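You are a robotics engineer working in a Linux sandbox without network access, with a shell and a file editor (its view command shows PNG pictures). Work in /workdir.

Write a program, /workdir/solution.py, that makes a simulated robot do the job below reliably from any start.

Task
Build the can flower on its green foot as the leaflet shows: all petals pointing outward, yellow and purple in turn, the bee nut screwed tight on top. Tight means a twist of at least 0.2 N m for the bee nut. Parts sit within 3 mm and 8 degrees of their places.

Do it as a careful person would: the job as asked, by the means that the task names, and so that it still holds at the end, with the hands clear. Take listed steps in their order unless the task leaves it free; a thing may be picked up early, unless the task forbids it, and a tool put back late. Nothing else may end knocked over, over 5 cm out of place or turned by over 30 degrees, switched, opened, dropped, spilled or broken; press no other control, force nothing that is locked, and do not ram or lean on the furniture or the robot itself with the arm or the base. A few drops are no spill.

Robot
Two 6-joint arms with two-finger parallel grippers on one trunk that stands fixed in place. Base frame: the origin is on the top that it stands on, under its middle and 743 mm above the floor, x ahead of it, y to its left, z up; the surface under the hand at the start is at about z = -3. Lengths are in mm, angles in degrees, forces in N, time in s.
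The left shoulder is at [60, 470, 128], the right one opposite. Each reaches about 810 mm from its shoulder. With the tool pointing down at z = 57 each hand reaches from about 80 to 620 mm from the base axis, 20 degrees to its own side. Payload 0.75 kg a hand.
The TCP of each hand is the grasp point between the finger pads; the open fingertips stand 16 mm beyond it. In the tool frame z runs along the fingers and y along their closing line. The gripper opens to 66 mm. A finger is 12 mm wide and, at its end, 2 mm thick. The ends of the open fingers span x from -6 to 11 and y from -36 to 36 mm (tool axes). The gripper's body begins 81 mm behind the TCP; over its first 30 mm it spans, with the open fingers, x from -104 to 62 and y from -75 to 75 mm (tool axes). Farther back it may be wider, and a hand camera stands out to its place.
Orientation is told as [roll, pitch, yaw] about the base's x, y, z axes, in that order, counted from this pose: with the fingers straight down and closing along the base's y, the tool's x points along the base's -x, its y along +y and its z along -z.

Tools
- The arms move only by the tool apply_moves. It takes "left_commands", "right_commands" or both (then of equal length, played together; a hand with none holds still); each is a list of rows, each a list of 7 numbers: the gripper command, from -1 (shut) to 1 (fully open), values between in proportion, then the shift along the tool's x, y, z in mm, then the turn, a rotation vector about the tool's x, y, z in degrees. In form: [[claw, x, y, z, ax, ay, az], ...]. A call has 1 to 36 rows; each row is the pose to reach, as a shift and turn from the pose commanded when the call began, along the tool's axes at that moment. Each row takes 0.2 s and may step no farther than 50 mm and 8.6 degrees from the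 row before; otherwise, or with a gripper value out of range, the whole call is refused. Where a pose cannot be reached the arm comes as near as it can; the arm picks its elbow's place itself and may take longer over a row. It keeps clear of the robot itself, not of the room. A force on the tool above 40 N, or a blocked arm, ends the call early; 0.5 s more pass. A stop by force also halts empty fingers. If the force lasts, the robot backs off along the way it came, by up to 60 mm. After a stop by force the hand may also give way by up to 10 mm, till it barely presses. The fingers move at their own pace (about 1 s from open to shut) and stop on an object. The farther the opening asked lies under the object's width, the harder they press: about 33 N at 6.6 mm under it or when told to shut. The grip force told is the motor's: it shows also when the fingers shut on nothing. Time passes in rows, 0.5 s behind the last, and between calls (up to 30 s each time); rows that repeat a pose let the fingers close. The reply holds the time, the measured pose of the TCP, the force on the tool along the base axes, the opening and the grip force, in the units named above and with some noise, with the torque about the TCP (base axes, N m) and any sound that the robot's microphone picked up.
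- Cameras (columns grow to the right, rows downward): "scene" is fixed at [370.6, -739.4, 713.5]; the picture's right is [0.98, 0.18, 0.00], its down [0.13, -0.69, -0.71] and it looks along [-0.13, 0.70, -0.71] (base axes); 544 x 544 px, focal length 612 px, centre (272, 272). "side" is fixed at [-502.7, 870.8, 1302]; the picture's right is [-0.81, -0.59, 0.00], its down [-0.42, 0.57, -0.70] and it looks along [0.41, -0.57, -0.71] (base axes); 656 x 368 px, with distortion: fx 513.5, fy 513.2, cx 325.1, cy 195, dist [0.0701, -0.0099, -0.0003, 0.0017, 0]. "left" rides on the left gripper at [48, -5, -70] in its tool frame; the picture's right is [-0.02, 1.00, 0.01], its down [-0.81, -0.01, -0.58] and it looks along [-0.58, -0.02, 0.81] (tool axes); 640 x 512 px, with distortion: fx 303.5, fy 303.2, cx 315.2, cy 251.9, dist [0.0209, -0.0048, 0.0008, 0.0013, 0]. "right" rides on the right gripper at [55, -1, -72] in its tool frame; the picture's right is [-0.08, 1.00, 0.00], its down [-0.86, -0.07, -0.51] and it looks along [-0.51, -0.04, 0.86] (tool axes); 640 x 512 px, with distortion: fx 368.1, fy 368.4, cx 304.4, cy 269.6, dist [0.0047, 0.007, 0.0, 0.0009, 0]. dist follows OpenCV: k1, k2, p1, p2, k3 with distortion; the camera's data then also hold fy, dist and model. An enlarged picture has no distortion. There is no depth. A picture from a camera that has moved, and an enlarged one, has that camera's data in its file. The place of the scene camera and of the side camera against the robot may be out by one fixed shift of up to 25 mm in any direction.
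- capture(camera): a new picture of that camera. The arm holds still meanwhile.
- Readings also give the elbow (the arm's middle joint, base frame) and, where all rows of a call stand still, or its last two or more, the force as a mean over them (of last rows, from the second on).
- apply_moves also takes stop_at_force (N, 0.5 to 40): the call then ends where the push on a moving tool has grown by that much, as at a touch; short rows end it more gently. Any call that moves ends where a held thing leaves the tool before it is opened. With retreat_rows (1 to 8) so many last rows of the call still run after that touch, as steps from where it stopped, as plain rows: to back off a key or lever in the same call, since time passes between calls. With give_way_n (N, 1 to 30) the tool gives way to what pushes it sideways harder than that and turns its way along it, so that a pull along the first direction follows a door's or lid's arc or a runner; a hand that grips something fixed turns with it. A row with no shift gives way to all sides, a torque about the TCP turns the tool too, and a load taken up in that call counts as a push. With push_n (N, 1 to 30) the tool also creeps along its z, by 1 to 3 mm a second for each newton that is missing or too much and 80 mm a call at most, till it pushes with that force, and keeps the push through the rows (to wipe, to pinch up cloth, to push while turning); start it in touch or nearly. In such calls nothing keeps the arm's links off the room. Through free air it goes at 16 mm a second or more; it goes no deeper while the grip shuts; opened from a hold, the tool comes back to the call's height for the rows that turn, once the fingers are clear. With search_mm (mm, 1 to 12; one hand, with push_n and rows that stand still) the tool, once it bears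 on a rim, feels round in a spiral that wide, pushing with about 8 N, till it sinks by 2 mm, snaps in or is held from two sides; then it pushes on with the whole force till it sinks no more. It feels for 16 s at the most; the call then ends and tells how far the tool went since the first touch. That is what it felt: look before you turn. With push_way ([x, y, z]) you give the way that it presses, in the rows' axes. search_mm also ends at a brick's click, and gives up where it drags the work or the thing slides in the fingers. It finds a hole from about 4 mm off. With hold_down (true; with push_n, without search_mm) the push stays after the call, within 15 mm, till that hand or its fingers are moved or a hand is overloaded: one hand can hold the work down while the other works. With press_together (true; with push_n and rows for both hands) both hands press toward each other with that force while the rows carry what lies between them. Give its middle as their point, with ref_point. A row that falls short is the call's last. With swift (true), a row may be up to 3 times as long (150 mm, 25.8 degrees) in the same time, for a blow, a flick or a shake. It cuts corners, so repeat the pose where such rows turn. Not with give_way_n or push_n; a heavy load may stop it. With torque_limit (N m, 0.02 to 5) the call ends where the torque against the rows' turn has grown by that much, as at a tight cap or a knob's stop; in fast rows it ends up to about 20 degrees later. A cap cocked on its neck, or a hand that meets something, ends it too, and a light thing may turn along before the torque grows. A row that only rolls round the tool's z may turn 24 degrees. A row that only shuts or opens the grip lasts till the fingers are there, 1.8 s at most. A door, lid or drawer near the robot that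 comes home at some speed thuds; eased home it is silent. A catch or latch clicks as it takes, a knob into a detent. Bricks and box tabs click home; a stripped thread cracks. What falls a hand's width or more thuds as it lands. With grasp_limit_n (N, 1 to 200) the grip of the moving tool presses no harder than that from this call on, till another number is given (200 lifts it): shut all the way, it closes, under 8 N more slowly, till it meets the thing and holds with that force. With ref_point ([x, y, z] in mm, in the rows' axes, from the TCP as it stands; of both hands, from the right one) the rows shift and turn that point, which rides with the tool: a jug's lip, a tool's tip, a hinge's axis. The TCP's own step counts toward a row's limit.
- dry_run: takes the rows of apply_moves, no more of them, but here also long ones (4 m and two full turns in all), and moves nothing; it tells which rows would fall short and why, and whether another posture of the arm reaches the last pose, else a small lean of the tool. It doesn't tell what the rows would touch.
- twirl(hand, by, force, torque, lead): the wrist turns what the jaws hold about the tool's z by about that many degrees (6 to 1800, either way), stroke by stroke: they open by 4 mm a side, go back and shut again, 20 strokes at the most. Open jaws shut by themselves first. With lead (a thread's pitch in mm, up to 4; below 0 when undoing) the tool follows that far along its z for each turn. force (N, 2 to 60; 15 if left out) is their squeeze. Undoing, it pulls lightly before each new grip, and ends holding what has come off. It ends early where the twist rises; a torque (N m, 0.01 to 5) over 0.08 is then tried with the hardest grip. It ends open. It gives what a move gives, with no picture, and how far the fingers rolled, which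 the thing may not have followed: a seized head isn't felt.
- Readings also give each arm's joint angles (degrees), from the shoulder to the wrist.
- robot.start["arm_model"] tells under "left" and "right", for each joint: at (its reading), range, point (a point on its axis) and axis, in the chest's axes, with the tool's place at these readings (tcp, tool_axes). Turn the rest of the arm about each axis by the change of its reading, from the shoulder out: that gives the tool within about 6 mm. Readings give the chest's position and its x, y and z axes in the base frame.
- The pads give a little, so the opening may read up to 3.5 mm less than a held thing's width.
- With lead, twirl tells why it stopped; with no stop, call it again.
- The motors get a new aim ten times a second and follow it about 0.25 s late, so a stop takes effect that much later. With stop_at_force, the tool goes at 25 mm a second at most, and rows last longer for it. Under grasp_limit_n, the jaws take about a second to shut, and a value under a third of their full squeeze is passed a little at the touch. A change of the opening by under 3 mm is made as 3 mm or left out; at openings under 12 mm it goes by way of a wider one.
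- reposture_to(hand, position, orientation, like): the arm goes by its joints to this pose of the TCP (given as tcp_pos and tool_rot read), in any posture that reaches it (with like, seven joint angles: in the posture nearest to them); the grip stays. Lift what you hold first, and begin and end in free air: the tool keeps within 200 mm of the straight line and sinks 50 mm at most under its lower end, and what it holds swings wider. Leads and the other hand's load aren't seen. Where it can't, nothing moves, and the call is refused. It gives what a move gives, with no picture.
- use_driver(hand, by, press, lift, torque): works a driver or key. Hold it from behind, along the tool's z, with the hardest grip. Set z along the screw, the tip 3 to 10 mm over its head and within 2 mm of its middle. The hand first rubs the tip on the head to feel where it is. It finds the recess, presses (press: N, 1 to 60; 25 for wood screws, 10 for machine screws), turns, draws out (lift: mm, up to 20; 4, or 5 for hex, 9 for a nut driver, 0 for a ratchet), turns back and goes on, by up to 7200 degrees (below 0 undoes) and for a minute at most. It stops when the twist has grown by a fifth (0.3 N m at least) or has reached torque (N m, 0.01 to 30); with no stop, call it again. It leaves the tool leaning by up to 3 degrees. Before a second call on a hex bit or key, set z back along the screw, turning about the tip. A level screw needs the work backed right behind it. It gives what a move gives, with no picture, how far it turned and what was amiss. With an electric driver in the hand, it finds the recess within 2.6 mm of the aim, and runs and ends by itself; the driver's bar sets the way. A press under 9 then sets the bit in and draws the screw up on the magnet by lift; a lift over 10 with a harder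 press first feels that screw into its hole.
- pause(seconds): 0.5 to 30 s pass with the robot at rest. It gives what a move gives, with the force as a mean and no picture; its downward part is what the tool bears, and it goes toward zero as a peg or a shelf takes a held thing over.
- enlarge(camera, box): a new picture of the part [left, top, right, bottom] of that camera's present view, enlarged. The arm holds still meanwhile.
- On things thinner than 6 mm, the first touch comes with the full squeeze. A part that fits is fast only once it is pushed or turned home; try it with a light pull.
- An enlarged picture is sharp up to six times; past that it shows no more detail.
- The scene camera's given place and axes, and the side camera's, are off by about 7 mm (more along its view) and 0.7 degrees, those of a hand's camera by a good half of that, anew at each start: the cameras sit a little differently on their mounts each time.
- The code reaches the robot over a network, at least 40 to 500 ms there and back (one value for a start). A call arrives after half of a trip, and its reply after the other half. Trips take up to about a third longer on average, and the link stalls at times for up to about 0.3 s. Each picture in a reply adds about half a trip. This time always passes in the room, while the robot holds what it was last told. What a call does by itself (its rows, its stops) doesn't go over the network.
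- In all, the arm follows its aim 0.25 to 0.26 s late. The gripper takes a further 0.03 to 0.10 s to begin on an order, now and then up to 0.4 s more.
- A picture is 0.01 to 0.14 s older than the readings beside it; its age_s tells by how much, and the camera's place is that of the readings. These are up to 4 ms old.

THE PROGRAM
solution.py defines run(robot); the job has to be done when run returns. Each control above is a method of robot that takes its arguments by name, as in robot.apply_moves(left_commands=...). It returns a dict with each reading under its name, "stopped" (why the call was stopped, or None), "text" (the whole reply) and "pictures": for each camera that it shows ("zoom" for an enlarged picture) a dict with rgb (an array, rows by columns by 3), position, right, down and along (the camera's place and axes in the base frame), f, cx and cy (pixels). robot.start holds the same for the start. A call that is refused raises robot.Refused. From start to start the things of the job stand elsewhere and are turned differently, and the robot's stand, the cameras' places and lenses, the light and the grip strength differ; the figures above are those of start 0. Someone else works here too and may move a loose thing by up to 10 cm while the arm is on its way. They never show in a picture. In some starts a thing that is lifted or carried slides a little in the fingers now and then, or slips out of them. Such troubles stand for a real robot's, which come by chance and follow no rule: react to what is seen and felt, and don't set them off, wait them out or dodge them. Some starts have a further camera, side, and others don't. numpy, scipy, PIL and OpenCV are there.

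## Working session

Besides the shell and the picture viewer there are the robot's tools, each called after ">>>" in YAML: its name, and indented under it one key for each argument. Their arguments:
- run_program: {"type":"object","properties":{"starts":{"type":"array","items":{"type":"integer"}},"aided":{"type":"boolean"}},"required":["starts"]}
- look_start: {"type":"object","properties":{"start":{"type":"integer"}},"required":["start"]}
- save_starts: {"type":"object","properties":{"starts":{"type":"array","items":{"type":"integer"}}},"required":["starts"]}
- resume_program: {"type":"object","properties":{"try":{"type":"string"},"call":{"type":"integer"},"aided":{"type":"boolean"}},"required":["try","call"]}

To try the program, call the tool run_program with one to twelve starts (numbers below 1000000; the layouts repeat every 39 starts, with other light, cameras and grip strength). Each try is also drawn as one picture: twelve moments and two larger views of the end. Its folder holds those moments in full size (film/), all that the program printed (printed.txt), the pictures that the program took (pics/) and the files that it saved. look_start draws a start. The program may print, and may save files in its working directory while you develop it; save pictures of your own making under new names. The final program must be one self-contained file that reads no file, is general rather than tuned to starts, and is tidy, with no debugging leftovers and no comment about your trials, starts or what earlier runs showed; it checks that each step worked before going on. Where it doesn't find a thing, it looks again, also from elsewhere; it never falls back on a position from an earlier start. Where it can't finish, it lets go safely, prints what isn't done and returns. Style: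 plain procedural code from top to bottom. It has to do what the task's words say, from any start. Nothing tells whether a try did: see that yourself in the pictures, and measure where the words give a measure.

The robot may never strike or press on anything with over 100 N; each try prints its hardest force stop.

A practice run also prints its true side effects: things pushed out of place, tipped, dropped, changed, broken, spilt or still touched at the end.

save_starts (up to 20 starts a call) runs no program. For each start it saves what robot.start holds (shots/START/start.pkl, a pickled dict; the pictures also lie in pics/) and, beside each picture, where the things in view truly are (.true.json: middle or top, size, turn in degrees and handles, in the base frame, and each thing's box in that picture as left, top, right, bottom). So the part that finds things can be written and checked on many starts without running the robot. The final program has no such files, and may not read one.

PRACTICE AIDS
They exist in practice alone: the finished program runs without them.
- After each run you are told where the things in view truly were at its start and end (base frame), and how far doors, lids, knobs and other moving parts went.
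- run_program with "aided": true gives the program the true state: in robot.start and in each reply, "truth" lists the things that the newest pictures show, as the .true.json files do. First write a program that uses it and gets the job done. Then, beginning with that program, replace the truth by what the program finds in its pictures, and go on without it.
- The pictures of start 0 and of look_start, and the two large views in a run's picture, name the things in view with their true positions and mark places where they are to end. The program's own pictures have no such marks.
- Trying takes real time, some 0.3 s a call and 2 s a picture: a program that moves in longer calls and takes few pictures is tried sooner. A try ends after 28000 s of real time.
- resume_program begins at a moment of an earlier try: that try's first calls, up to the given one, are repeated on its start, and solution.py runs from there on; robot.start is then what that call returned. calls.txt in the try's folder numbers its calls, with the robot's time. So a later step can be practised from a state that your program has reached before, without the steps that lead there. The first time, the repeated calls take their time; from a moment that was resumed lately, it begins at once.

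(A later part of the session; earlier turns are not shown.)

```bash
cd /workdir && cat src/65_looking.py src/70_planning.py
```

```text
# ---------------------------------------------------------------- looking at known parts, and for missing ones

LOOKING_GAP = 44.0


def best_views(hand, poses, costs, points, part=None):
    """Joint readings for up to three of the tool poses that are free, cheap and show the points well."""
    poses, mount, lens = np.array(poses), ARMS[hand]["mount"], ARMS[hand]["lens"]
    joints = joints_for(hand, poses)
    free = np.flatnonzero(joint_room(joints) > 2)
    if len(free):
        free = free[clearances(hand, poses[free], obstacles()) > 9]
    own, others = hand_screens(hand, coming_gap(hand)), part_screens(points.mean(0), part)
    ranked, views = [], []
    for i in sorted(free, key=lambda i: costs[i]):
        if len(ranked) > 24 and costs[i] > sorted(ranked)[8][0]:
            break
        camera = poses[i] @ mount
        shown = points[inside(lens, pixels(lens, moved(inv(camera), points)), 14)]
        shown = shown[unscreened(moved(inv(poses[i]), shown), mount[:3, 3], own, 2.0)]
        share = unscreened(shown, camera[:3, 3], others).sum() / len(points)
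        ranked.append((costs[i] + 1 - share + 2 * max(0.3 - share, 0), i))
    for _, i in sorted(ranked):
        if all(norm(poses[i, :3, 3] - poses[taken, :3, 3]) > 45 for taken in views):
            views.append(i)
    return list(joints[views[:3]])


def close_views(hand, near, part, points=None):
    """Views of a part from close by, with the tool turned nearly as it is in a given pose."""
    if points is None:
        skin = SHAPES[part["kind"]]["skin"]
        points = moved(part["pose"], skin[::1 + len(skin) // 50, :3])
    steps = np.array(list(itertools.product(range(-75, 26, 25), range(-210, 211, 35), (25, 45, 75, 110), (0, 18))))
    poses = [near @ turn("y", -tilt) @ shift(x, y, -back) for x, y, back, tilt in steps]
    views = best_views(hand, poses, norm(steps * [1.2, 1.2, 1, 3], axis=1) / 420, points, part)
    if not views:
        raise Setback(f"the {part['kind']} cannot be seen from there")
    return views


def overviews(hand, place):
    """Two views of the table round a place, from different sides."""
    place = np.r_[place[:2], WORLD["table"]]
    points = place + np.vstack([circle(radius, 0, 12) for radius in (25, 70, 115)])
    away = bearing(place - ARMS[hand]["shoulder"])
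    steps = np.array(list(itertools.product((12, 30, 48), range(0, 360, 45), (240, 310), (0, -33, 33))))
    views = []
    for side in (-50, 50):
        poses = [shift(*place) @ turn("z", away + side) @ turn("y", 180 - tilt) @ turn("z", roll) @ shift(z=-distance)
                 @ turn("y", aside) @ turn("x", -10) @ inv(ARMS[hand]["mount"]) for tilt, roll, distance, aside in steps]
        views += best_views(hand, poses, (steps[:, 0] + np.abs(steps[:, 3])) / 150, points)[:1]
    return views


def take_in(sighting):
    """Books a sighting: of a known part, or of one that is missing."""
    for part in parts_that_are("loose"):
        if same_part(part, sighting, 12):
            part["pose"] = levelled(part["kind"], sighting["pose"])
            return
    if (sighting["kind"], sighting["colour"]) in wanted():
        lost = [part for part in parts_that_are("lost", kind=sighting["kind"]) if part["colour"] == sighting["colour"]]
        if not lost:
            WORLD["parts"].append(new_part(sighting))
        (lost or WORLD["parts"])[-1].update(state="loose", pose=levelled(sighting["kind"], sighting["pose"]))


def levelled(kind, pose):
    """A round part that is seen nearly upright stands upright."""
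    return aligned(pose, UP) if "petal" not in kind and pose[2, 2] > 0.995 else pose


def stray_patches(picture, colour, least):
    """The patches of a colour that no known part accounts for."""
    known = parts_mask(picture, [part for part in parts_that_are("loose", "built") if part["colour"] == colour])
    return patches(~grown(~grown(colour_mask(picture, colour), 2), 2) & ~grown(known, picture["focal"] / 80), least)


def look_on_flower(hand, wide, kind, colour):
    """The best sighting, if any, of a part that has fallen onto the flower or under it."""
    ledges = [0.0] + [part["pose"][2, 3] - WORLD["table"] + 6 for part in parts_that_are("built")
                      if part["kind"] in ("foot", "leaves", *PETAL_OF)]
    sightings = []
    for outline in map(outline_of, stray_patches(wide, colour, 60)[:3]):
        levels = [level for level in ledges if norm((on_level(wide, outline, level).mean(0) - rod_top())[:2]) < 125]
        if levels:
            close = zoom_on(hand, on_level(wide, outline, levels[0]), 30)
            for patch, level, thorough in itertools.product(stray_patches(close, colour, 150)[:1], levels, (False, True)):
                sightings.append(recognise(close, kind, colour, patch, thorough, level=level))
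    return sorted(filter(None, sightings), key=lambda sighting: sighting["score"])[-1:]


def search(kind):
    """Looks for the missing parts of a kind: where they were last seen, then all over the table."""
    looks = []
    for part in parts_that_are("lost", kind=kind):
        place = middle_of(part)
        hands = sorted(HANDS, key=lambda hand: norm(tool_pose(hand)[:3, 3] - place))
        looks += [(hand, joints) for hand in hands for joints in overviews(hand, place)]
    for change in ([0, -4, 0, 0, 0, 0], [12, -4, 0, 0, 0, 40], [-12, -4, 0, 0, 0, -40]):
        looks += [(hand, np.clip(joints + change, LOWEST, HIGHEST)) for hand, joints in itertools.product(HANDS, SURVEY)]
    for number, (hand, joints) in enumerate(looks):
        if all(sort[0] != kind for sort in wanted()):
            break
        if clearances(hand, [pose_at(hand, joints)], obstacles())[0] > 9:
            travel(hand, joints)
            if ARMS[hand]["gap"] < FULL_GAP:
                set_gap(hand, FULL_GAP)
            wide, sightings = look_round(hand, thorough=number > 0)
            for sighting in sightings:
                take_in(sighting)
            for sort in wanted() if parts_that_are("built") else ():
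                for sighting in look_on_flower(hand, wide, *sort) if sort[0] == kind else ():
                    take_in(sighting)
    return all(sort[0] != kind for sort in wanted())


def swing_of_petals(picture, disc):
    """By how much the petals of a disc have swung round the rod, as their colours tell it."""
    swings, load, back = np.arange(-60, 60), ARMS[picture["hand"]]["load"], inv(camera_of(picture))
    held = [dict(load, pose=pose_at(picture["hand"], picture["joints"]) @ inv(load["grasp"]))] if load else []
    free, match = ~parts_mask(picture, held) & ~finger_mask(picture), -np.abs(swings) / 200
    for petal in parts_that_are("built", kind=PETAL_OF[disc["kind"]]):
        shape, paint = SHAPES[petal["kind"]], (colour_mask(picture, petal["colour"]) - 0.6) * free
        points = moved(inv(disc["pose"]) @ slot_pose(disc, petal["slot"]), shape["skin"][shape["painted"], :3])
        for i, swing in enumerate(swings):
            spots = pixels(picture, moved(back @ disc["pose"] @ turn("z", swing), points))
            match[i] += np.mean(values_at(paint, spots) * inside(picture, spots))
    return swings[match.argmax()]


def slot_match(picture, disc, twists):
    """For each twist of a disc, how clearly the picture shows the edges of its empty slots: from 0 to 1."""
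    follow_anchor(disc)
    local = inv(camera_of(picture)) @ disc["pose"]
    edges = seen_edges(picture, disc["kind"], disc["pose"], screens_in(picture, middle_of(disc), disc))[0]
    slots = edges[edges[:, 8] + edges[:, 11] > 1.99]
    if len(slots) < 14:
        return np.zeros(len(twists))
    strengths = np.array([contrasts(picture, *drawn_edges(picture, local @ turn("z", twist), slots), 1.5)[1].max(1)
                          for twist in twists])
    return (strengths / (strengths + 4)).mean(1)


def turn_to_slots(picture, disc):
    """Finds how a disc on the rod is turned: by its empty slots, if need be after a rough guess by its petals.

    Tells whether it is sure of that.
    """
    kind, seen = disc["kind"], disc["pose"]
    planted, swing = len(parts_that_are("built", kind=PETAL_OF[kind])), swing_of_petals(picture, disc)
    twists = np.linspace(-1, 1, 81) * (12 if planted else 30)
    for guess in (swing, 0):
        disc["pose"] = seen @ turn("z", guess)
        if planted == 6:
            return True
        pose = disc["pose"] @ turn("z", twists[slot_match(picture, disc, twists).argmax()])
        disc["pose"] = fit_pose(picture, kind, pose, screens_in(picture, middle_of(disc), disc), 0.5, (1.0, 2.0))["pose"]
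        if slot_match(picture, disc, [0])[0] > 0.6:
            return True
    disc["pose"] = seen
    follow_anchor(disc)
    return False


def look_at(hand, part, margin=9.0):
    """Measures a part anew from where the hand is. A loose one may have shifted a little or fallen over."""
    kind, colour = part["kind"], part["colour"]
    picture = zoom_on(hand, moved(part["pose"], SHAPES[kind]["hull"]), margin)
    sighting = best_fit(picture, kind, colour, [part["pose"]], part, reach=3.0, slack=(3.0, 3.0))
    if not sighting or sighting["score"] < 0.72:
        rivals = [sighting, refind(picture, part)]
        if part["state"] == "loose":
            free = ~parts_mask(picture, [near for near in parts_that_are("loose", "built") if near is not part])
            paint = patches(colour_mask(picture, colour) & free & grown(parts_mask(picture, [part]), 90), 200)
            rivals += [recognise(picture, kind, colour, patch, False, part) for patch in paint[:1]]
        sighting = max(filter(None, rivals), key=lambda rival: rival["score"], default=None)
    if not sighting or sighting["shown"] < (0.12 if kind in PETAL_OF else 0.2):
        return False
    part["pose"] = twisted_like(kind, sighting["pose"], part["pose"])
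    if kind == "foot":
        eye = camera_of(picture)[:3, 3]
        top = eye + (rod_top() - eye) * (WORLD["table"] - eye[2]) / (part["pose"][2, 3] - eye[2])
        part["pose"] = frame(aligned(part["pose"], UP)[:3, :3], top - UP * SHAPES["foot"]["height"])
    elif part["state"] == "built" and kind in PETAL_OF:
        return turn_to_slots(picture, part)
    else:
        part["pose"] = levelled(kind, part["pose"])
    return True


def look_past_fingers(hand, disc):
    """Corrects a disc's pose by as much of it as shows from right over it."""
    picture = zoom_on(hand, moved(disc["pose"], SHAPES[disc["kind"]]["hull"]), 4.0)
    sighting = fit_pose(picture, disc["kind"], disc["pose"], screens_in(picture, middle_of(disc), disc), 1.5, (0.8, 0.3))
    if sighting["score"] > 0.7 and norm((sighting["pose"] - disc["pose"])[:3, 3]) < 1.8:
        disc["pose"] = sighting["pose"]


def go_and_look(hand, near, part, points=None):
    for joints in close_views(hand, near, part, points):
        travel(hand, joints)
        if look_at(hand, part):
            return True
    return False


def look_in_hand(hand):
    """Measures how the part lies between the fingers."""
    part, tool = ARMS[hand]["load"], tool_pose(hand)
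    kind, pose = part["kind"], tool @ inv(part["grasp"])
    picture = zoom_on(hand, moved(pose, SHAPES[kind]["hull"]), 6.0)
    tip = tool @ shift(*FINGERTIP)
    swung = [tip @ turn(axis, angle) @ inv(tip) @ pose
             for axis, angles in (("y", (0, -7, 7, -14, 14, -22, 22, -32, 32)), ("x", (-8, 8)), ("z", (-8, 8)))
             for angle in angles]
    spun = [pose @ turn("z", angle) for angle in (-12, 12, -24, 24, -36, 36, -48, 48)[:SHAPES[kind]["period"] // 15]]
    sighting = None
    for poses, reach, slack in (([pose], 0.5, (1.0, 2.0)), ([pose], 2.5, (2.0, 4.0)), (swung + spun, 5.0, (4.0, 8.0))):
        if not sighting or sighting["score"] < (0.75 if reach > 3 else 0.85):
            rival = best_fit(picture, kind, None, poses, part, reach=reach, slack=slack)
            if rival and (not sighting or rival["score"] > sighting["score"] + 0.04):
                sighting = rival
    if sighting:
        part["grasp"] = inv(twisted_like(kind, sighting["pose"], pose)) @ pose_at(hand, picture["joints"])
    return bool(sighting)


# ---------------------------------------------------------------- choosing grasps, and places to take a new grasp

# For each kind: the width at which it is gripped, and the height of the fingertips on it.
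GRIPS = {"bead": (18, 14), "leaves": (15.9, 4.5), "large disc": (20, 14.5), "spacer": (20, 5.5), "dome": (28, 3.6),
         "small disc": (20, 14.5), "bee": (26, 4.5), "large petal": (11.8, 3.5), "small petal": (11.8, 3.5),
         "foot": (5.8, 62)}
# Leans of the tool from a part's axis, each with how far the fingertips' lower corner stays short of that axis.
LEANS = ((0, 5.1), (8, 4.6), (16, 3.8), (25, 3.0), (35, 2.2), (45, 1.5), (42, 3.3), (54, 1.9), (65, 0.4), (78, -1.7))
PLAY = 8.0
REGRASP_COST = 7.0


def grip_width(kind):
    return GRIPS[kind][0] * WORLD["scale"]


def grasp_of(azimuth, lean, short):
    """The tool's pose in a part's frame, with the fingertips' lower corners beside its origin."""
    side = -1 if lean < 0 else 1
    corner = FINGERTIP - [side * finger_section(0)[0], 0, 0]
    return turn("z", azimuth) @ shift(side * short) @ turn("y", 180 + lean) @ shift(*-corner)


def knob_height(kind, grasp):
    """How low the fingertips can take a petal's knob and still be clear of its blade and of the disc."""
    rim = [[x * half, side * (gap / 2 + setback), -back] for back in (0, 3, 7, 12, 20) for side in (-1, 1)
           for half, setback, thickness in [finger_section(back)] for x in np.linspace(-1, 1, 7)
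           for gap in (grip_width(kind), grip_width(kind) + PLAY + 2 * thickness)]
    x, y, z = moved(grasp, FINGERTIP + rim).T
    return max(3.3, (1.8 + 0.25 * x - z)[(x > 0) & (np.abs(y) < 2.5 + 0.5 * x)].max(initial=0))


def petal_grasps(kind, azimuth, lean, short):
    """Grasps of a petal, with their costs: by its knob, by its tab, and at the worst by the faces of its blade."""
    grasp, grasps = grasp_of(azimuth, lean, short), []
    height = knob_height(kind, grasp)
    contact = height + max(short, 0) * np.tan(np.radians(abs(lean)))
    if contact < 8.2 * WORLD["scale"]:
        cost = (lean / 32) ** 2 + 0.35 * (contact - 3.3) ** 2 + 3 * np.sin(np.radians(azimuth)) ** 4
        grasps.append((shift(z=height + np.clip((7 - contact) / 2.5, 0, 1.2)) @ grasp, cost))
    if azimuth % 180 == 90 and abs(lean) < 60:
        by_tab = grasp_of(azimuth, lean, min(short, 90 / max(abs(lean), 1) - 1))
        grasps.append((turn("x", 180) @ shift(z=1.6) @ by_tab, 2.0))
    if azimuth % 180 == 0 and abs(lean) < 40:
        widest = BLADE_ROOT @ shift(0.6 * BLADE_LENGTH[kind])
        grasps += [(widest @ turn("x", edge) @ grasp, 5 + (lean / 32) ** 2) for edge in (-90, 90)]
    return grasps


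def by_blade(grasp):
    return norm(moved(grasp, FINGERTIP)[:2]) > 20


def grasps_for(kind):
    """The grasps of a kind of part, and how awkward each is."""
    grasps, scale = [], WORLD["scale"]
    for azimuth, (lean, short) in itertools.product(range(0, 360, 15), [*LEANS, *np.multiply(LEANS[1:], [-1, 1])]):
        grasp, cost = grasp_of(azimuth, lean, short), (lean / 32) ** 2
        if "petal" in kind:
            grasps += petal_grasps(kind, azimuth, lean, short)
        elif (40 if kind == "foot" else 0) <= abs(lean) < 60 and (kind != "leaves" or abs(wrap(azimuth, 180)) <= 30):
            grasps.append((shift(z=GRIPS[kind][1] * scale) @ grasp, cost))
            if kind in ("dome", "leaves") and abs(lean) > 30:
                grasps.append((shift(z=7) @ turn("x", 180) @ grasp, 2.0))
    return np.array([grasp for grasp, _ in grasps]), np.array([cost for _, cost in grasps])


def tool_ways(place, grasps):
    """The tool poses that are passed on the way to and from a place, for each grasp."""
    tools = place["pose"] @ grasps
    ways = [shift(z=rise) @ tools for rise in place["rises"]]
    return ways + [ways[0] @ shift(z=-25)]


def reach_costs(place, grasps):
    """For each hand and grasp, how hard it is to reach a place; endless where it cannot be done."""
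    costs = np.full((len(HANDS), len(grasps)), np.inf)
    steep = np.flatnonzero((place["pose"] @ grasps)[:, 2, 2] < (-0.995 if place.get("upright") else -0.15))
    for row, hand in zip(costs, HANDS if len(steep) else ()):
        joints = np.array([joints_for(hand, tools) for tools in tool_ways(place, grasps[steep])])
        room = np.where(np.ptp(joints, axis=0).max(1) < 70, joint_room(joints).min(0), 0)
        row[steep] = np.where(room > 3, place["cost"] + np.maximum(16 - room, 0) / 8, np.inf)
    return costs


def add_crowding(costs, place, grasps, gap, tree, least=0.6):
    """Raises the costs of the grasps at a place by how close to things they bring the arm."""
    for row, hand in zip(costs, HANDS):
        room = np.where(np.isfinite(row), 2.0, 0.0)
        for tools in tool_ways(place, grasps):
            if (room > least).any():
                room[room > least] = np.minimum(room[room > least], ease(hand, tools[room > least], gap, tree))
        row += np.where(room > least, 4 * np.maximum(1.6 - room, 0) ** 2, np.inf)


def free_spots(part, tree):
    """Some roomy spots on the table, apart from each other and not far from the part and the foot."""
    cells = GRID[::4, ::4].reshape(-1, 2)
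    cells = cells[(cells[:, 0] > 90) & (cells[:, 0] < 480) & (np.abs(cells[:, 1]) < 600)]
    room = cKDTree(tree.data[:, :2], balanced_tree=False).query(cells)[0] - SHAPES[part["kind"]]["radius"]
    detour = norm(cells - part["pose"][:2, 3], axis=1) + norm(cells - foot()["pose"][:2, 3], axis=1)
    spots = []
    for i in np.argsort(detour / 25 - np.minimum(room, 35)):
        if room[i] > 8 and len(spots) < 7 and all(norm(cells[i] - spot) > 100 for spot in spots):
            spots.append(cells[i])
    return spots


def table_places(part, tree):
    """The poses in which a part may be put down for a new grasp. An upright small petal easily falls over."""
    shape = SHAPES[part["kind"]]
    rests = [rest for name, rest in shape["rests"].items()
             if name != "on its tab" and rest[2, 2] > part["pose"][2, 2] - 0.6]
    places = []
    for spot, rest, yaw in itertools.product(free_spots(part, tree), rests, range(0, 360, 30)):
        pose = turn("z", yaw) @ rest
        pose = shift(*spot - moved(pose, shape["middle"])[:2], WORLD["table"]) @ pose
        places.append(dict(pose=pose, rises=(0.0, 20.0), cost=4.0 * (part["kind"] == "small petal" and rest[2, 2] > 0.5)))
        if part["pose"][2, 2] < -0.5 and abs(rest[2, 2]) < 0.5:
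            places.append(dict(pose=pose, rises=(6.5, 20.0), cost=1.0))
    return places


def cheapest_chain(start, goals, stops, own):
    """The cheapest way from the start to a goal, by way of three stops at most.

    Gives its cost, the first grasp, and the places after the start, the goals being numbered before the stops.
    """
    values, choices = [goals.min(0)], [goals.argmin(0)]
    onward = []
    for _ in range(3 if len(stops) else 0):
        leaving = stops + own + values[-1]
        arriving = stops + leaving.min(1, keepdims=True) + REGRASP_COST
        onward.append(leaving.argmin(1))
        values.append(arriving.min(0))
        choices.append(arriving.argmin(0))
    totals = start + np.array(values)
    level, first = np.unravel_index(totals.argmin(), totals.shape)
    chain, grasp = [], first
    for step in range(level, 0, -1):
        chain.append(len(goals) + choices[step][grasp])
        grasp = onward[step - 1][choices[step][grasp]]
    return totals.min(), first, chain + [choices[0][grasp]]


def start_costs(part, grasps, own, added=()):
    """For each hand and grasp, how hard it is to have the part so now. The last grasp is the present one."""
    if part["state"] == "held":
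        costs = np.full((len(HANDS), len(grasps)), np.inf)
        costs[[ARMS[hand]["load"] is part for hand in HANDS], -1] = 0
        return costs
    place = dict(pose=part["pose"], rises=(max(0.3 - lowest_point(part), 0), 16.0), cost=0.0)
    costs = reach_costs(place, grasps) + own
    least = max(0.6 - 0.04 * part["setbacks"], 0.1)
    add_crowding(costs, place, grasps, grip_width(part["kind"]) + PLAY, obstacles(part, added), least)
    return costs + failure_costs(part, place, grasps)


def failure_costs(part, place, grasps):
    """Makes tool poses dearer that are like those with which something went wrong."""
    costs, tools = np.zeros((len(HANDS), len(grasps))), place["pose"] @ grasps
    for hand, failed in part["failed"]:
        alike = np.einsum("kij,ij->k", tools[:, :3, :3], failed[:3, :3]) > 2.75
        costs[HANDS.index(hand)] += 2.5 * alike * (norm(tools[:, :3, 3] - failed[:3, 3], axis=1) < 16)
    return costs


def plan(part, goals, regrasp=True):
    """The next move toward one of the goals: its cost, hand, grasp and place; None if there is no way."""
    grasps, own = grasps_for(part["kind"])
    grasps, own = np.concatenate([grasps, [part.get("grasp", grasps[0])]]), np.r_[own, np.inf]
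    tree, gap = obstacles(part), grip_width(part["kind"]) + PLAY
    start = start_costs(part, grasps, own).ravel()
    places, costs, checked, total = [], [], set(), np.inf
    for more in (lambda: goals, lambda: table_places(part, tree))[:1 + regrasp]:
        if total > start.min() + REGRASP_COST + 1 or not places:
            places += more()
            costs += [reach_costs(place, grasps) + failure_costs(part, place, grasps) for place in places[len(costs):]]
        while goals:
            table = np.reshape(costs, (len(costs), -1))
            total, first, chain = cheapest_chain(start, table[:len(goals)], table[len(goals):], np.tile(own, 2))
            if total == np.inf or checked.issuperset(chain):
                break
            for i in set(chain) - checked:
                add_crowding(costs[i], places[i], grasps, gap, tree, 0.1 if part["state"] == "held" else 0.6)
                checked.add(i)
    if total == np.inf:
        return None
    return dict(cost=total, hand=HANDS[first // len(grasps)], grasp=grasps[first % len(grasps)],
                place=places[chain[0]], steps=len(chain))


# ---------------------------------------------------------------- the flower, as it stands and as it is to be

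SEAT_HEIGHT, PLATE_HEIGHT = 18.4, 10.0
SLOT_RADIUS = {"large disc": 34.0, "small disc": 28.0}
LONGEST_SLIDE = 36.0


def foot():
    return parts_that_are("built", kind="foot")[0]


def disc_for(petal):
    return next(part for part in parts_that_are("built") if PETAL_OF.get(part["kind"]) == petal["kind"])


def stacked():
    """The parts on the rod, from the lowest up."""
    return sorted((part for part in parts_that_are("built") if part["kind"] in STACK), key=lambda part: part["level"])


def anchor():
    """The part by which the flower is best located: its highest disc, or its foot."""
    return ([foot()] + [part for part in stacked() if part["kind"] in PETAL_OF])[-1]


def rod_top():
    return moved(foot()["pose"], UP * SHAPES["foot"]["height"])


def seat_height(level):
    return SEAT_HEIGHT * WORLD["scale"] + sum(SHAPES[kind]["height"] for kind in STACK[:level])


def disc_yaw(kind):
    """How a disc is to be turned: two large petals lie over the leaves, and the small petals between the large."""
    guide, offset = ("leaves", 0) if kind == "large disc" else ("large disc", 30)
    return bearing(parts_that_are("built", kind=guide)[0]["pose"][:3, 0]) + offset


def rod_goals(level):
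    """The poses in which a part may sit on the rod."""
    kind, seat = STACK[level], foot()["pose"][:3, 3] + UP * seat_height(level)
    yaws = disc_yaw(kind) + np.arange(0, 360, 60) if kind in PETAL_OF else np.arange(0, 360, 15)
    top = rod_top()[2] - seat[2]
    rises = np.linspace(np.clip(top - 90, 0, LONGEST_SLIDE) + 10 * (kind == "leaves"), top + 8, 3)
    return [dict(pose=shift(*seat) @ turn("z", yaw), rises=rises, cost=0.0, level=level, upright=kind == "bee")
            for yaw in yaws]


def slot_pose(disc, number):
    return disc["pose"] @ turn("z", 60 * number) @ shift(*WORLD["scale"] * np.r_[SLOT_RADIUS[disc["kind"]], 0, PLATE_HEIGHT])


def slot_goals(petal):
    """The empty slots that may take a petal, its own being the cheapest. The large petals' colours take turns."""
    planted = parts_that_are("built", kind=petal["kind"])
    numbers = set(range(6)) - {earlier["slot"] for earlier in planted}
    for earlier in planted if petal["kind"] == "large petal" else ():
        numbers = {number for number in numbers if (number - earlier["slot"]) % 2 == (petal["colour"] != earlier["colour"])}
    return [dict(pose=slot_pose(disc_for(petal), number), rises=(1.0, 18.0), cost=2.5 * (number != petal["slot"]), slot=number)
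            for number in sorted(numbers)]


def share_out_slots(petals):
    """Gives each of these loose petals an empty slot, so that all are easy to plant, and notes how hard that is."""
    kind, tree, ends = petals[0]["kind"], obstacles(), {}
    grasps, own = grasps_for(kind)
    table = np.full((len(petals), 6), 1000.0)
    for row, petal in zip(table, petals):
        start = np.minimum(start_costs(petal, grasps, own), 100)
        for goal in slot_goals(petal):
            if goal["slot"] not in ends:
                ends[goal["slot"]] = reach_costs(dict(goal, cost=0.0), grasps)
                add_crowding(ends[goal["slot"]], goal, grasps, grip_width(kind) + PLAY, tree)
            row[goal["slot"]] = min((start + ends[goal["slot"]]).min() - start.min(), 2 * REGRASP_COST)
    for i, number in zip(*linear_sum_assignment(table)):
        petals[i].update(slot=number, effort=table[i, number])


def flower_to_come(level):
    """Points on all that may stand out from the rod once it is filled up to this level."""
    clouds = []
    for below, kind in enumerate(STACK[:level]):
        pose = shift(*foot()["pose"][:3, 3] + UP * seat_height(below))
        clouds += [part_cloud(dict(kind=kind, pose=pose @ turn("z", yaw))) for yaw in range(0, 180 if kind == "leaves" else 1, 20)]
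        if kind in PETAL_OF:
            clouds += [part_cloud(dict(kind=PETAL_OF[kind], pose=slot_pose(dict(kind=kind, pose=pose), number / 3)))
                       for number in range(18)]
    return clouds
```

```bash
cd /workdir && cat src/80_handling.py src/85_nut.py
```

```text
# ---------------------------------------------------------------- taking parts, and putting them in their places

def lose(part):
    part["state"] = "lost"
    raise Setback(f"the {part['kind']} is not where it was")


def reach_for(hand, goal, depth):
    """Brings the open fingers down round a part, which stands in between them by this depth."""
    above = poised(hand, goal, FINGERTIP, 4.0)
    travel(hand, joints_for(hand, above @ shift(z=-depth - 18)), rest=0)
    for back, across in ((depth, 1.5), (0, 0.8)):
        glide(hand, above @ shift(z=-back), step=6)
        settle(hand, above @ shift(z=-back), FINGERTIP, across)
    for tolerance in (0.9, 1.1, 1.4, 1.4):
        if abs(dip(hand, goal, FINGERTIP)) < tolerance:
            break


def take_hold(hand, part, grasp):
    ARMS[hand]["gap"] = grip_width(part["kind"]) + PLAY
    reach_for(hand, part["pose"] @ grasp, 22 if part["kind"] == "bee" else 9)
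    part["grasp"] = inv(part["pose"]) @ tool_pose(hand)
    part["grasp"] = part["grasp"] @ shift(y=moved(inv(part["grasp"]), moved(grasp, FINGERTIP))[1])
    set_gap(hand, 0)


def has_slipped(hand):
    part = ARMS[hand]["load"]
    return not by_blade(part["grasp"]) and finger_gap(hand) < max(3.0, grip_width(part["kind"]) - 7)


def pick(hand, part, grasp):
    """Takes a loose part, if the grasp still suits it after a last look, lifts it, and sees how it is held."""
    kind, planned, cost = part["kind"], dict(part), start_costs(part, grasp[None], 0)[HANDS.index(hand), 0]
    ARMS[hand]["gap"] = max(LOOKING_GAP, grip_width(kind) + 2 * PLAY)
    if not go_and_look(hand, part["pose"] @ grasp, part):
        lose(part)
    if not same_part(part, planned, 8) or start_costs(part, grasp[None], 0)[HANDS.index(hand), 0] > cost + 3:
        return
    take_hold(hand, part, grasp)
    part["state"], ARMS[hand]["load"] = "held", part
    part.pop("seat", None)
    glide(hand, shift(z=20) @ tool_pose(hand), step=6)
    if has_slipped(hand) or not look_in_hand(hand):
        raise Setback(f"the {kind} is not held well")


def let_go(hand, part, state):
    """Opens the fingers a little and draws them back from a part."""
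    tool = tool_pose(hand)
    part.update(state=state, pose=tool @ inv(part.pop("grasp")))
    ARMS[hand]["load"] = None
    set_gap(hand, grip_width(part["kind"]) + PLAY)
    glide(hand, tool @ shift(z=-25), step=7, rest=0, free=False)
    return tool


def put_down(hand, part, place):
    """Sets a part on the table for a new grasp."""
    goal = shift(z=place["rises"][0]) @ place["pose"] @ part["grasp"]
    travel(hand, joints_for(hand, shift(z=19) @ goal))
    look_in_hand(hand)
    goal = shift(z=place["rises"][0]) @ place["pose"] @ part["grasp"]
    above = poised(hand, goal, FINGERTIP, 8.0)
    glide(hand, above, step=6)
    settle(hand, above, FINGERTIP, 3.0)
    for rise in (2.5, 0.0, -1.5):
        short = dip(hand, shift(z=rise) @ goal, FINGERTIP, free=False)
        if short > 3 or short + rise < 1:
            break
    let_go(hand, part, "loose")
    part["pose"] = shift(z=-lowest_point(part)) @ part["pose"]


def set_aside(hand, tree):
    """Lays what the hand holds on a free spot, if need be just as it hangs in the fingers."""
    part = ARMS[hand]["load"]
    places = table_places(part, tree)
    for spot, yaw in itertools.product(free_spots(part, tree), range(0, 360, 60)):
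        pose = turn("z", yaw) @ turn("y", 180) @ inv(part["grasp"])
        lowest = min(moved(pose, SHAPES[part["kind"]]["hull"])[:, 2].min(), -FINGERTIP[2] - 2)
        places.append(dict(pose=shift(*spot, WORLD["table"] - lowest) @ pose, rises=(1.0, 20.0), cost=20.0))
    move = plan(part, places, regrasp=False)
    if not move:
        raise Setback(f"there is no place for the {part['kind']}")
    put_down(hand, part, move["place"])


def follow_anchor(part):
    """Lets the rest of the flower follow the pose of its foot or of one of its discs."""
    rings = [foot()] + stacked()
    heights = [0.0] + [seat_height(ring["level"]) + ring["rise"] for ring in rings[1:]]
    base = part["pose"][:3, 3] - UP * heights[[ring is part for ring in rings].index(True)]
    for ring, height in zip(rings, heights):
        ring["pose"] = frame(ring["pose"][:3, :3], base + UP * height)
    for petal in parts_that_are("built"):
        if "petal" in petal["kind"]:
            petal["pose"] = slot_pose(disc_for(petal), petal["slot"])


def find_flower(hand):
    """Looks for the flower round the place where it stood."""
    part = anchor()
    kind, known = part["kind"], part["pose"]
    rest = shift(z=-WORLD["table"]) @ known
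    for joints in overviews(hand, known[:3, 3]):
        travel(hand, joints)
        wide = take_picture(hand)
        for patch in patches(~grown(~grown(colour_mask(wide, part["colour"]), 6), 6), 1000)[:3]:
            place = on_level(wide, outline_of(patch), rest[2, 3] + 10).mean(0)
            guess = likely_poses(wide, kind, patch, place, turned_rests(kind, [rest]), 1)[0]
            part["pose"] = guess = twisted_like(kind, guess, known)
            follow_anchor(part)
            found = look_at(hand, part)
            part["pose"] = part["pose"] if found else known
            follow_anchor(part)
            if found:
                return True
    return False


def look_at_flower(hand, near, part, points=None):
    """Measures by its foot or a disc where the flower stands now, and how that disc is turned."""
    before = part["pose"]
    if not go_and_look(hand, near, part, points):
        raise Setback("the flower has been moved" if find_flower(hand) else "the flower is not seen")
    follow_anchor(part)
    if norm(six_of(inv(before) @ part["pose"]) * [1, 1, 1, 0, 0, 0.6]) > 8:
        raise Setback("the flower has been moved")


def look_at_rod(hand, near):
    """Measures where the flower stands now, and then from close by where the tip of its rod is."""
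    look_at_flower(hand, near, anchor())
    tip = dict(kind="tip", pose=shift(*rod_top()))
    travel(hand, close_views(hand, near, foot(), circle(4, 0, 12) + rod_top())[0])
    picture = zoom_on(hand, part_cloud(tip), 6.0)
    sighting = fit_pose(picture, "tip", tip["pose"], screens_in(picture, rod_top(), foot()), 3.0, (2.0, 0.1))
    if sighting["score"] > 0.6:
        top = on_level(picture, pixels(picture, sighting["local"][:3, 3]), rod_top()[2] - WORLD["table"])[0]
        foot()["pose"] = shift(*top - rod_top()) @ foot()["pose"]
        follow_anchor(foot())


def approach(hand, part, pose):
    """Carries a part to just over a pose, and sees there how it is held."""
    for aside in (0, 20, -20):
        view = shift(z=16 + abs(aside)) @ pose @ part["grasp"] @ shift(y=aside)
        if not aside or joint_room(joints_for(hand, view)) > 0 and clearances(hand, [view], obstacles())[0] > 3:
            travel(hand, joints_for(hand, view), rest=1)
            before = part["grasp"]
            if look_in_hand(hand):
                break
    else:
        raise Setback(f"the {part['kind']} is not seen in the hand")
    if norm(six_of(inv(before) @ part["grasp"]) * [1, 1, 1, 0.4, 0.4, 0.4]) > 4:
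        raise Setback(f"the {part['kind']} has slid in the fingers")


def hover(hand, part, pose, lead):
    """Poises the held part's leading point over where a pose puts it. After some misses it tries a little aside."""
    tries = len(part["failed"])
    pose = shift(*circle(1.0 * (tries > 2 and tries % 2), 0, 1, 60 * tries)[0]) @ pose
    point = moved(inv(part["grasp"]), lead)
    above = poised(hand, pose @ part["grasp"], point, 7.0)
    glide(hand, above, step=2.5)
    settle(hand, above, point, 0.5)
    return pose @ part["grasp"], point


def enter(hand, part, pose, lead):
    """Lowers the held part's leading point into the mouth where a pose puts it."""
    mouth, point = hover(hand, part, pose, lead)
    if all(dip(hand, shift(z=-depth) @ mouth, point, free=False) > depth - 3 for depth in (4.5, 6.0)):
        glide(hand, shift(z=14) @ mouth, step=5)
        raise Setback(f"the {part['kind']} did not go in")


def thread(hand, part, place):
    """Slides a part down the rod, as far as the hand can follow it."""
    over_rod = shift(z=place["rises"][-1] - 10) @ place["pose"] @ part["grasp"]
    look_at_rod(hand, over_rod)
    seat = frame(place["pose"][:3, :3], foot()["pose"][:3, 3] + UP * seat_height(place["level"]))
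    mouth = frame(seat[:3, :3], rod_top())
    approach(hand, part, mouth)
    enter(hand, part, mouth, np.zeros(3))
    tree, rise = obstacles(), 0.0
    while rise < place["rises"][0] and ease(hand, [shift(z=rise) @ seat @ part["grasp"]], finger_gap(hand) + PLAY, tree)[0] < 0.5:
        rise += 2
    glide(hand, shift(z=rise) @ seat @ part["grasp"], step=7, free=False)
    near = let_go(hand, part, "built")
    part.update(pose=seat, level=place["level"])
    confirm(hand, part, near)


def plant(hand, petal, place):
    """Pushes a petal's tab into a slot of its disc."""
    disc = disc_for(petal)
    rim = moved(disc["pose"], circle(SLOT_RADIUS[disc["kind"]] + 6, PLATE_HEIGHT + 1, 18))
    look_at_flower(hand, place["pose"] @ petal["grasp"], disc, np.vstack([rim, moved(place["pose"], circle(6, 1, 10))]))
    tab = SHAPES[petal["kind"]]["hull"][:, 2].min()
    approach(hand, petal, shift(z=-tab) @ aligned(slot_pose(disc, place["slot"]), UP + disc["pose"][:3, 2]))
    look_past_fingers(hand, disc)
    seat = aligned(slot_pose(disc, place["slot"]), UP + disc["pose"][:3, 2])
    enter(hand, petal, shift(z=-tab) @ seat, UP * tab)
    glide(hand, shift(z=-0.7) @ seat @ petal["grasp"], step=3, free=False)
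    look_in_hand(hand)
    goal, point = seat @ petal["grasp"], moved(inv(petal["grasp"]), UP * tab)
    for least in (1.0, 2.5):
        if least < miss_of(hand, goal, point)[2] < 6:
            dip(hand, shift(z=-1.5) @ goal, point, free=False)
    miss = miss_of(hand, goal, point)
    if norm(miss[:2]) > 5 or miss[2] > 3.5:
        glide(hand, shift(z=18) @ tool_pose(hand), step=5)
        raise Setback(f"the {petal['kind']} has missed its slot")
    true_up(hand, disc)
    near = let_go(hand, petal, "built")
    petal["slot"] = place["slot"]
    follow_anchor(disc)
    confirm(hand, petal, near)


def true_up(hand, disc):
    """Turns a disc that has crept round the rod back, by the petal that the hand holds in it."""
    swing = np.clip(wrap(disc_yaw(disc["kind"]) - bearing(disc["pose"][:3, 0]), 60), -8, 8)
    if abs(swing) > 4:
        turned = disc["pose"] @ turn("z", swing)
        glide(hand, turned @ inv(disc["pose"]) @ tool_pose(hand), step=1, free=False)
        disc["pose"] = turned


def confirm(hand, part, near):
    """Looks whether a part sits in its place on the flower. If not, it is booked as loose or as lost."""
    seat, ARMS[hand]["gap"] = part["pose"], LOOKING_GAP
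    allowed = [4, 2, 7] if "petal" in part["kind"] else [8, 80, 15]
    for joints in close_views(hand, near, part):
        travel(hand, joints)
        if look_at(hand, part):
            error = six_of(inv(seat) @ part["pose"])
            if np.less([norm(error[:2]), abs(error[2]), norm(error[3:5])], allowed).all():
                part["checked"] = len(parts_that_are("built"))
                return
    part.update(state="lost" if part["pose"] is seat else "loose", seat=seat)
    look_at_flower(hand, over_flower(hand), anchor())
    raise Setback(f"the {part['kind']} is not seen in its place")


def nearer_hand():
    return min(HANDS, key=lambda hand: norm(rod_top() - ARMS[hand]["shoulder"]))


def over_flower(hand):
    """A tool pose from which the camera looks down on the flower."""
    return shift(*rod_top()) @ turn("z", bearing(rod_top() - ARMS[hand]["shoulder"])) @ turn("y", 160) @ turn("z", 150)


def inspect(petals):
    """Looks whether these petals, all of one disc, still sit in their slots."""
    hand = nearer_hand()
    ARMS[hand]["gap"] = FULL_GAP
    look_at_flower(hand, over_flower(hand), anchor(), np.vstack([part_cloud(petal)[::20] for petal in petals]))
    for petal in petals:
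        confirm(hand, petal, over_flower(hand))


# ---------------------------------------------------------------- the bee nut

NUT_HEIGHT, NUT_GAP, BEE_WIDTH, PITCH = 12.0, 36.0, 20.5, 1.0
PRESS = 22.0
# Twists in N m as the wrist reads them. That counts its friction too, so it has to show twice what is asked.
SEATED, TIGHT = 0.12, 0.42


def upright_grasp(height):
    return shift(z=height * WORLD["scale"]) @ grasp_of(0, *LEANS[0])


def stroke_for(hand, grasp, top):
    """The longest run of yaws, clockwise, through which the hand can turn the nut on a rod with this top."""
    yaws, tree, free = np.arange(0, -720, -10), obstacles(), True
    for rise in (14, -9):
        tools = np.array([shift(*top + UP * rise) @ turn("z", yaw) @ grasp for yaw in yaws])
        joints = joints_for(hand, tools)
        middles, radii = arm_balls(hand, tools, NUT_GAP)
        free &= (joint_room(joints) > 3) & (ball_room(middles, radii, tree, 12.0)[:, radii > 15].min(1) > 4)
    free[1:] &= np.abs(np.diff(joints, axis=0)).max(1) < 30
    return max((run[1:] for run in np.split(yaws, np.flatnonzero(~free))), key=len)


def nut_can_be_turned(top):
    return any(len(stroke_for(hand, upright_grasp(30), top)) > 18 for hand in HANDS)


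def foot_move():
    """A short, free slide of the foot to where the nut can be turned, if there is one."""
    others = cKDTree(np.vstack([WORLD["fixed"], *map(part_cloud, parts_that_are("loose"))])[:, :2], balanced_tree=False)
    pose, toward = foot()["pose"], bearing(ARMS[nearer_hand()]["shoulder"] - rod_top())
    least = min(others.query(pose[:2, 3])[0] - 2, 62)
    for distance, aside in itertools.product(range(20, 141, 15), (0, -25, 25, -50, 50)):
        way = circle(distance, 0, 1, toward + aside)[0]
        if others.query(between(pose[:3, 3], pose[:3, 3] + way, 5)[:, :2])[0].min() > least \
                and nut_can_be_turned(rod_top() + way - 10 * unit(way)):
            return plan(dict(foot()), [dict(pose=shift(*way) @ pose, rises=(0.0,), cost=0.0)], regrasp=False)
    return None


def slide_foot(hand, grasp, place):
    """Draws the foot, which is too heavy to lift, over the table by its rod."""
    ARMS[hand]["gap"] = LOOKING_GAP
    look_at_flower(hand, foot()["pose"] @ grasp, foot())
    take_hold(hand, foot(), grasp)
    goal = shift(*(place["pose"] - foot()["pose"])[:2, 3]) @ tool_pose(hand)
    try:
        glide(hand, goal, step=3, free=False)
        glide(hand, shift(*-np.clip(miss_of(hand, goal, FINGERTIP)[:2], -25, 25)) @ goal, step=3, free=False)
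    finally:
        let_go(hand, foot(), "built")
    foot()["pose"] = levelled("foot", foot()["pose"])
    look_at_flower(hand, foot()["pose"] @ grasp, foot())


def screw(hand, start, angles, force, point=FINGERTIP):
    """Turns a tool pose clockwise by these angles about a point of the tool, which bears down with a force in N.

    Tells the twist that this takes at the end.
    """
    axis = shift(*moved(start, point))
    path = joints_for(hand, [axis @ shift(z=-PITCH * angle / 360) @ turn("z", -angle) @ inv(axis) @ start for angle in angles])
    heights = np.array([moved(pose_at(hand, path[0] + step), point)[2] for step in np.eye(7, 6)])
    bearing_down = np.degrees(heights[6] - heights[:6]) / 1000 / STIFFNESS
    follow(hand, path + np.outer(force, bearing_down), rest=0, free=False, swift=True)
    return LINK["last"][hand + "_ft_torque"][2]


def start_nut(hand, bee):
    """Sets the nut on the rod and turns it till it has caught, which a light pull tells."""
    yaws = stroke_for(hand, bee["grasp"], rod_top())
    if len(yaws) < 10:
        raise Setback("there is no room to turn the nut")
    look_at_rod(hand, shift(*rod_top()) @ turn("z", yaws[0]) @ bee["grasp"])
    approach(hand, bee, shift(*rod_top()) @ turn("z", yaws[0]))
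    mouth, point = hover(hand, bee, shift(*rod_top()) @ turn("z", yaws[0]), np.zeros(3))
    for depth in (1.5, 3.5):
        dip(hand, shift(z=-depth) @ mouth, point, free=False)
    start, angles = tool_pose(hand), yaws[0] - yaws
    screw(hand, start, angles, 2.0, point)
    if dip(hand, shift(z=4) @ tool_pose(hand), point, free=False) > -2.6 or miss_of(hand, mouth, point)[2] > 2:
        screw(hand, start, angles[::-2], 0.0, point)
        glide(hand, shift(z=14) @ tool_pose(hand), step=5)
        raise Setback("the nut has not caught")
    bee.update(state="built", level=len(stacked()), pose=aligned(tool_pose(hand) @ inv(bee.pop("grasp")), UP))
    bee["rise"], ARMS[hand]["load"] = (bee["pose"] - foot()["pose"])[2, 3] - seat_height(bee["level"]), None
    set_gap(hand, NUT_GAP)
    glide(hand, shift(z=30) @ tool_pose(hand), rest=0)


def look_at_nut(hand, bee):
    """Measures where the nut is on the rod, and so where the flower stands."""
    seen = look_at(hand, bee, 6.0) and bee["pose"][2, 2] > 0.999
    if seen:
        bee["rise"] = (bee["pose"] - foot()["pose"])[2, 3] - seat_height(bee["level"])
        follow_anchor(bee)
    return seen


def grip_nut(hand, bee, yaw, grasp):
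    """Shuts the fingers, which stand open round the nut, on it."""
    goal = shift(*bee["pose"][:3, 3]) @ turn("z", yaw) @ grasp
    glide(hand, goal, step=4)
    settle(hand, goal, FINGERTIP, 0.7)
    if abs(miss_of(hand, goal, FINGERTIP)[2]) > 1.5:
        dip(hand, goal, FINGERTIP)
    set_gap(hand, 0)


def run_nut_down(hand, bee, yaws, grasp):
    """Turns the nut by its rim, stroke by stroke, till it meets the domed bead."""
    for _ in range(3600 // (yaws[0] - yaws[-1])):
        grip_nut(hand, bee, yaws[0], grasp)
        start, angles = tool_pose(hand), yaws[0] - yaws[1::2]
        for piece in np.array_split(angles, 1 if bee["rise"] > 3 else len(angles) // 3):
            seated = screw(hand, start, piece, 0.5) > SEATED
            if seated:
                break
        set_gap(hand, NUT_GAP)
        screw(hand, start, np.linspace(piece[-1], 0, piece[-1] // 20 + 2), 0.0)
        if not look_at_nut(hand, bee):
            raise Setback("the nut is not seen")
        if seated and bee["rise"] < 3.5:
            return


def tighten(hand, bee, yaws):
    """Twists the nut home by its bee. The fingertips bear on its top, which keeps the foot from turning along."""
    grasp = upright_grasp(NUT_HEIGHT + 3)
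    for yaw in yaws[:-9:6]:
        grip_nut(hand, bee, yaw, grasp)
        if finger_gap(hand) < BEE_WIDTH * WORLD["scale"]:
            set_gap(hand, finger_gap(hand) + 4)
            dip(hand, shift(z=-6) @ tool_pose(hand), FINGERTIP, free=False)
            set_gap(hand, 0)
            start, press = tool_pose(hand), PRESS % 4
            while press < PRESS and LINK["last"][hand + "_ft_force"][2] < PRESS + 4:
                press += 4
                screw(hand, start, np.zeros(2), [press - 2, press])
            for angle in range(6, 91, 6):
                bee["twist"] = max(bee["twist"], screw(hand, start, [angle - 3, angle], press))
                if bee["twist"] >= TIGHT or finger_gap(hand) > BEE_WIDTH * WORLD["scale"] + 1:
                    break
            return
        set_gap(hand, NUT_GAP)


def screw_nut(bee):
    """Screws the nut, which has caught, down and tight."""
    grasp = upright_grasp(GRIPS["bee"][1])
    hand = max(HANDS, key=lambda hand: len(stroke_for(hand, grasp, rod_top())) - norm(tool_pose(hand)[:3, 3] - rod_top()) / 80)
    yaws = stroke_for(hand, grasp, rod_top())
    if len(yaws) < 10:
        raise Setback("there is no room to turn the nut")
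    ARMS[hand]["gap"] = NUT_GAP
    travel(hand, joints_for(hand, shift(*bee["pose"][:3, 3] + 30 * UP) @ turn("z", yaws[0]) @ grasp))
    if not look_at_nut(hand, bee):
        look_at_flower(hand, tool_pose(hand), anchor())
        if not go_and_look(hand, tool_pose(hand), bee) or bee["pose"][2, 2] < 0.999:
            lose(bee)
        raise Setback("the nut is not seen well")
    settle(hand, shift(*bee["pose"][:3, 3] + 30 * UP) @ turn("z", yaws[0]) @ grasp, FINGERTIP, 1.5)
    try:
        run_nut_down(hand, bee, yaws, grasp)
        tighten(hand, bee, yaws)
    finally:
        set_gap(hand, NUT_GAP)
        glide(hand, shift(z=35) @ tool_pose(hand), step=7, rest=0)
```

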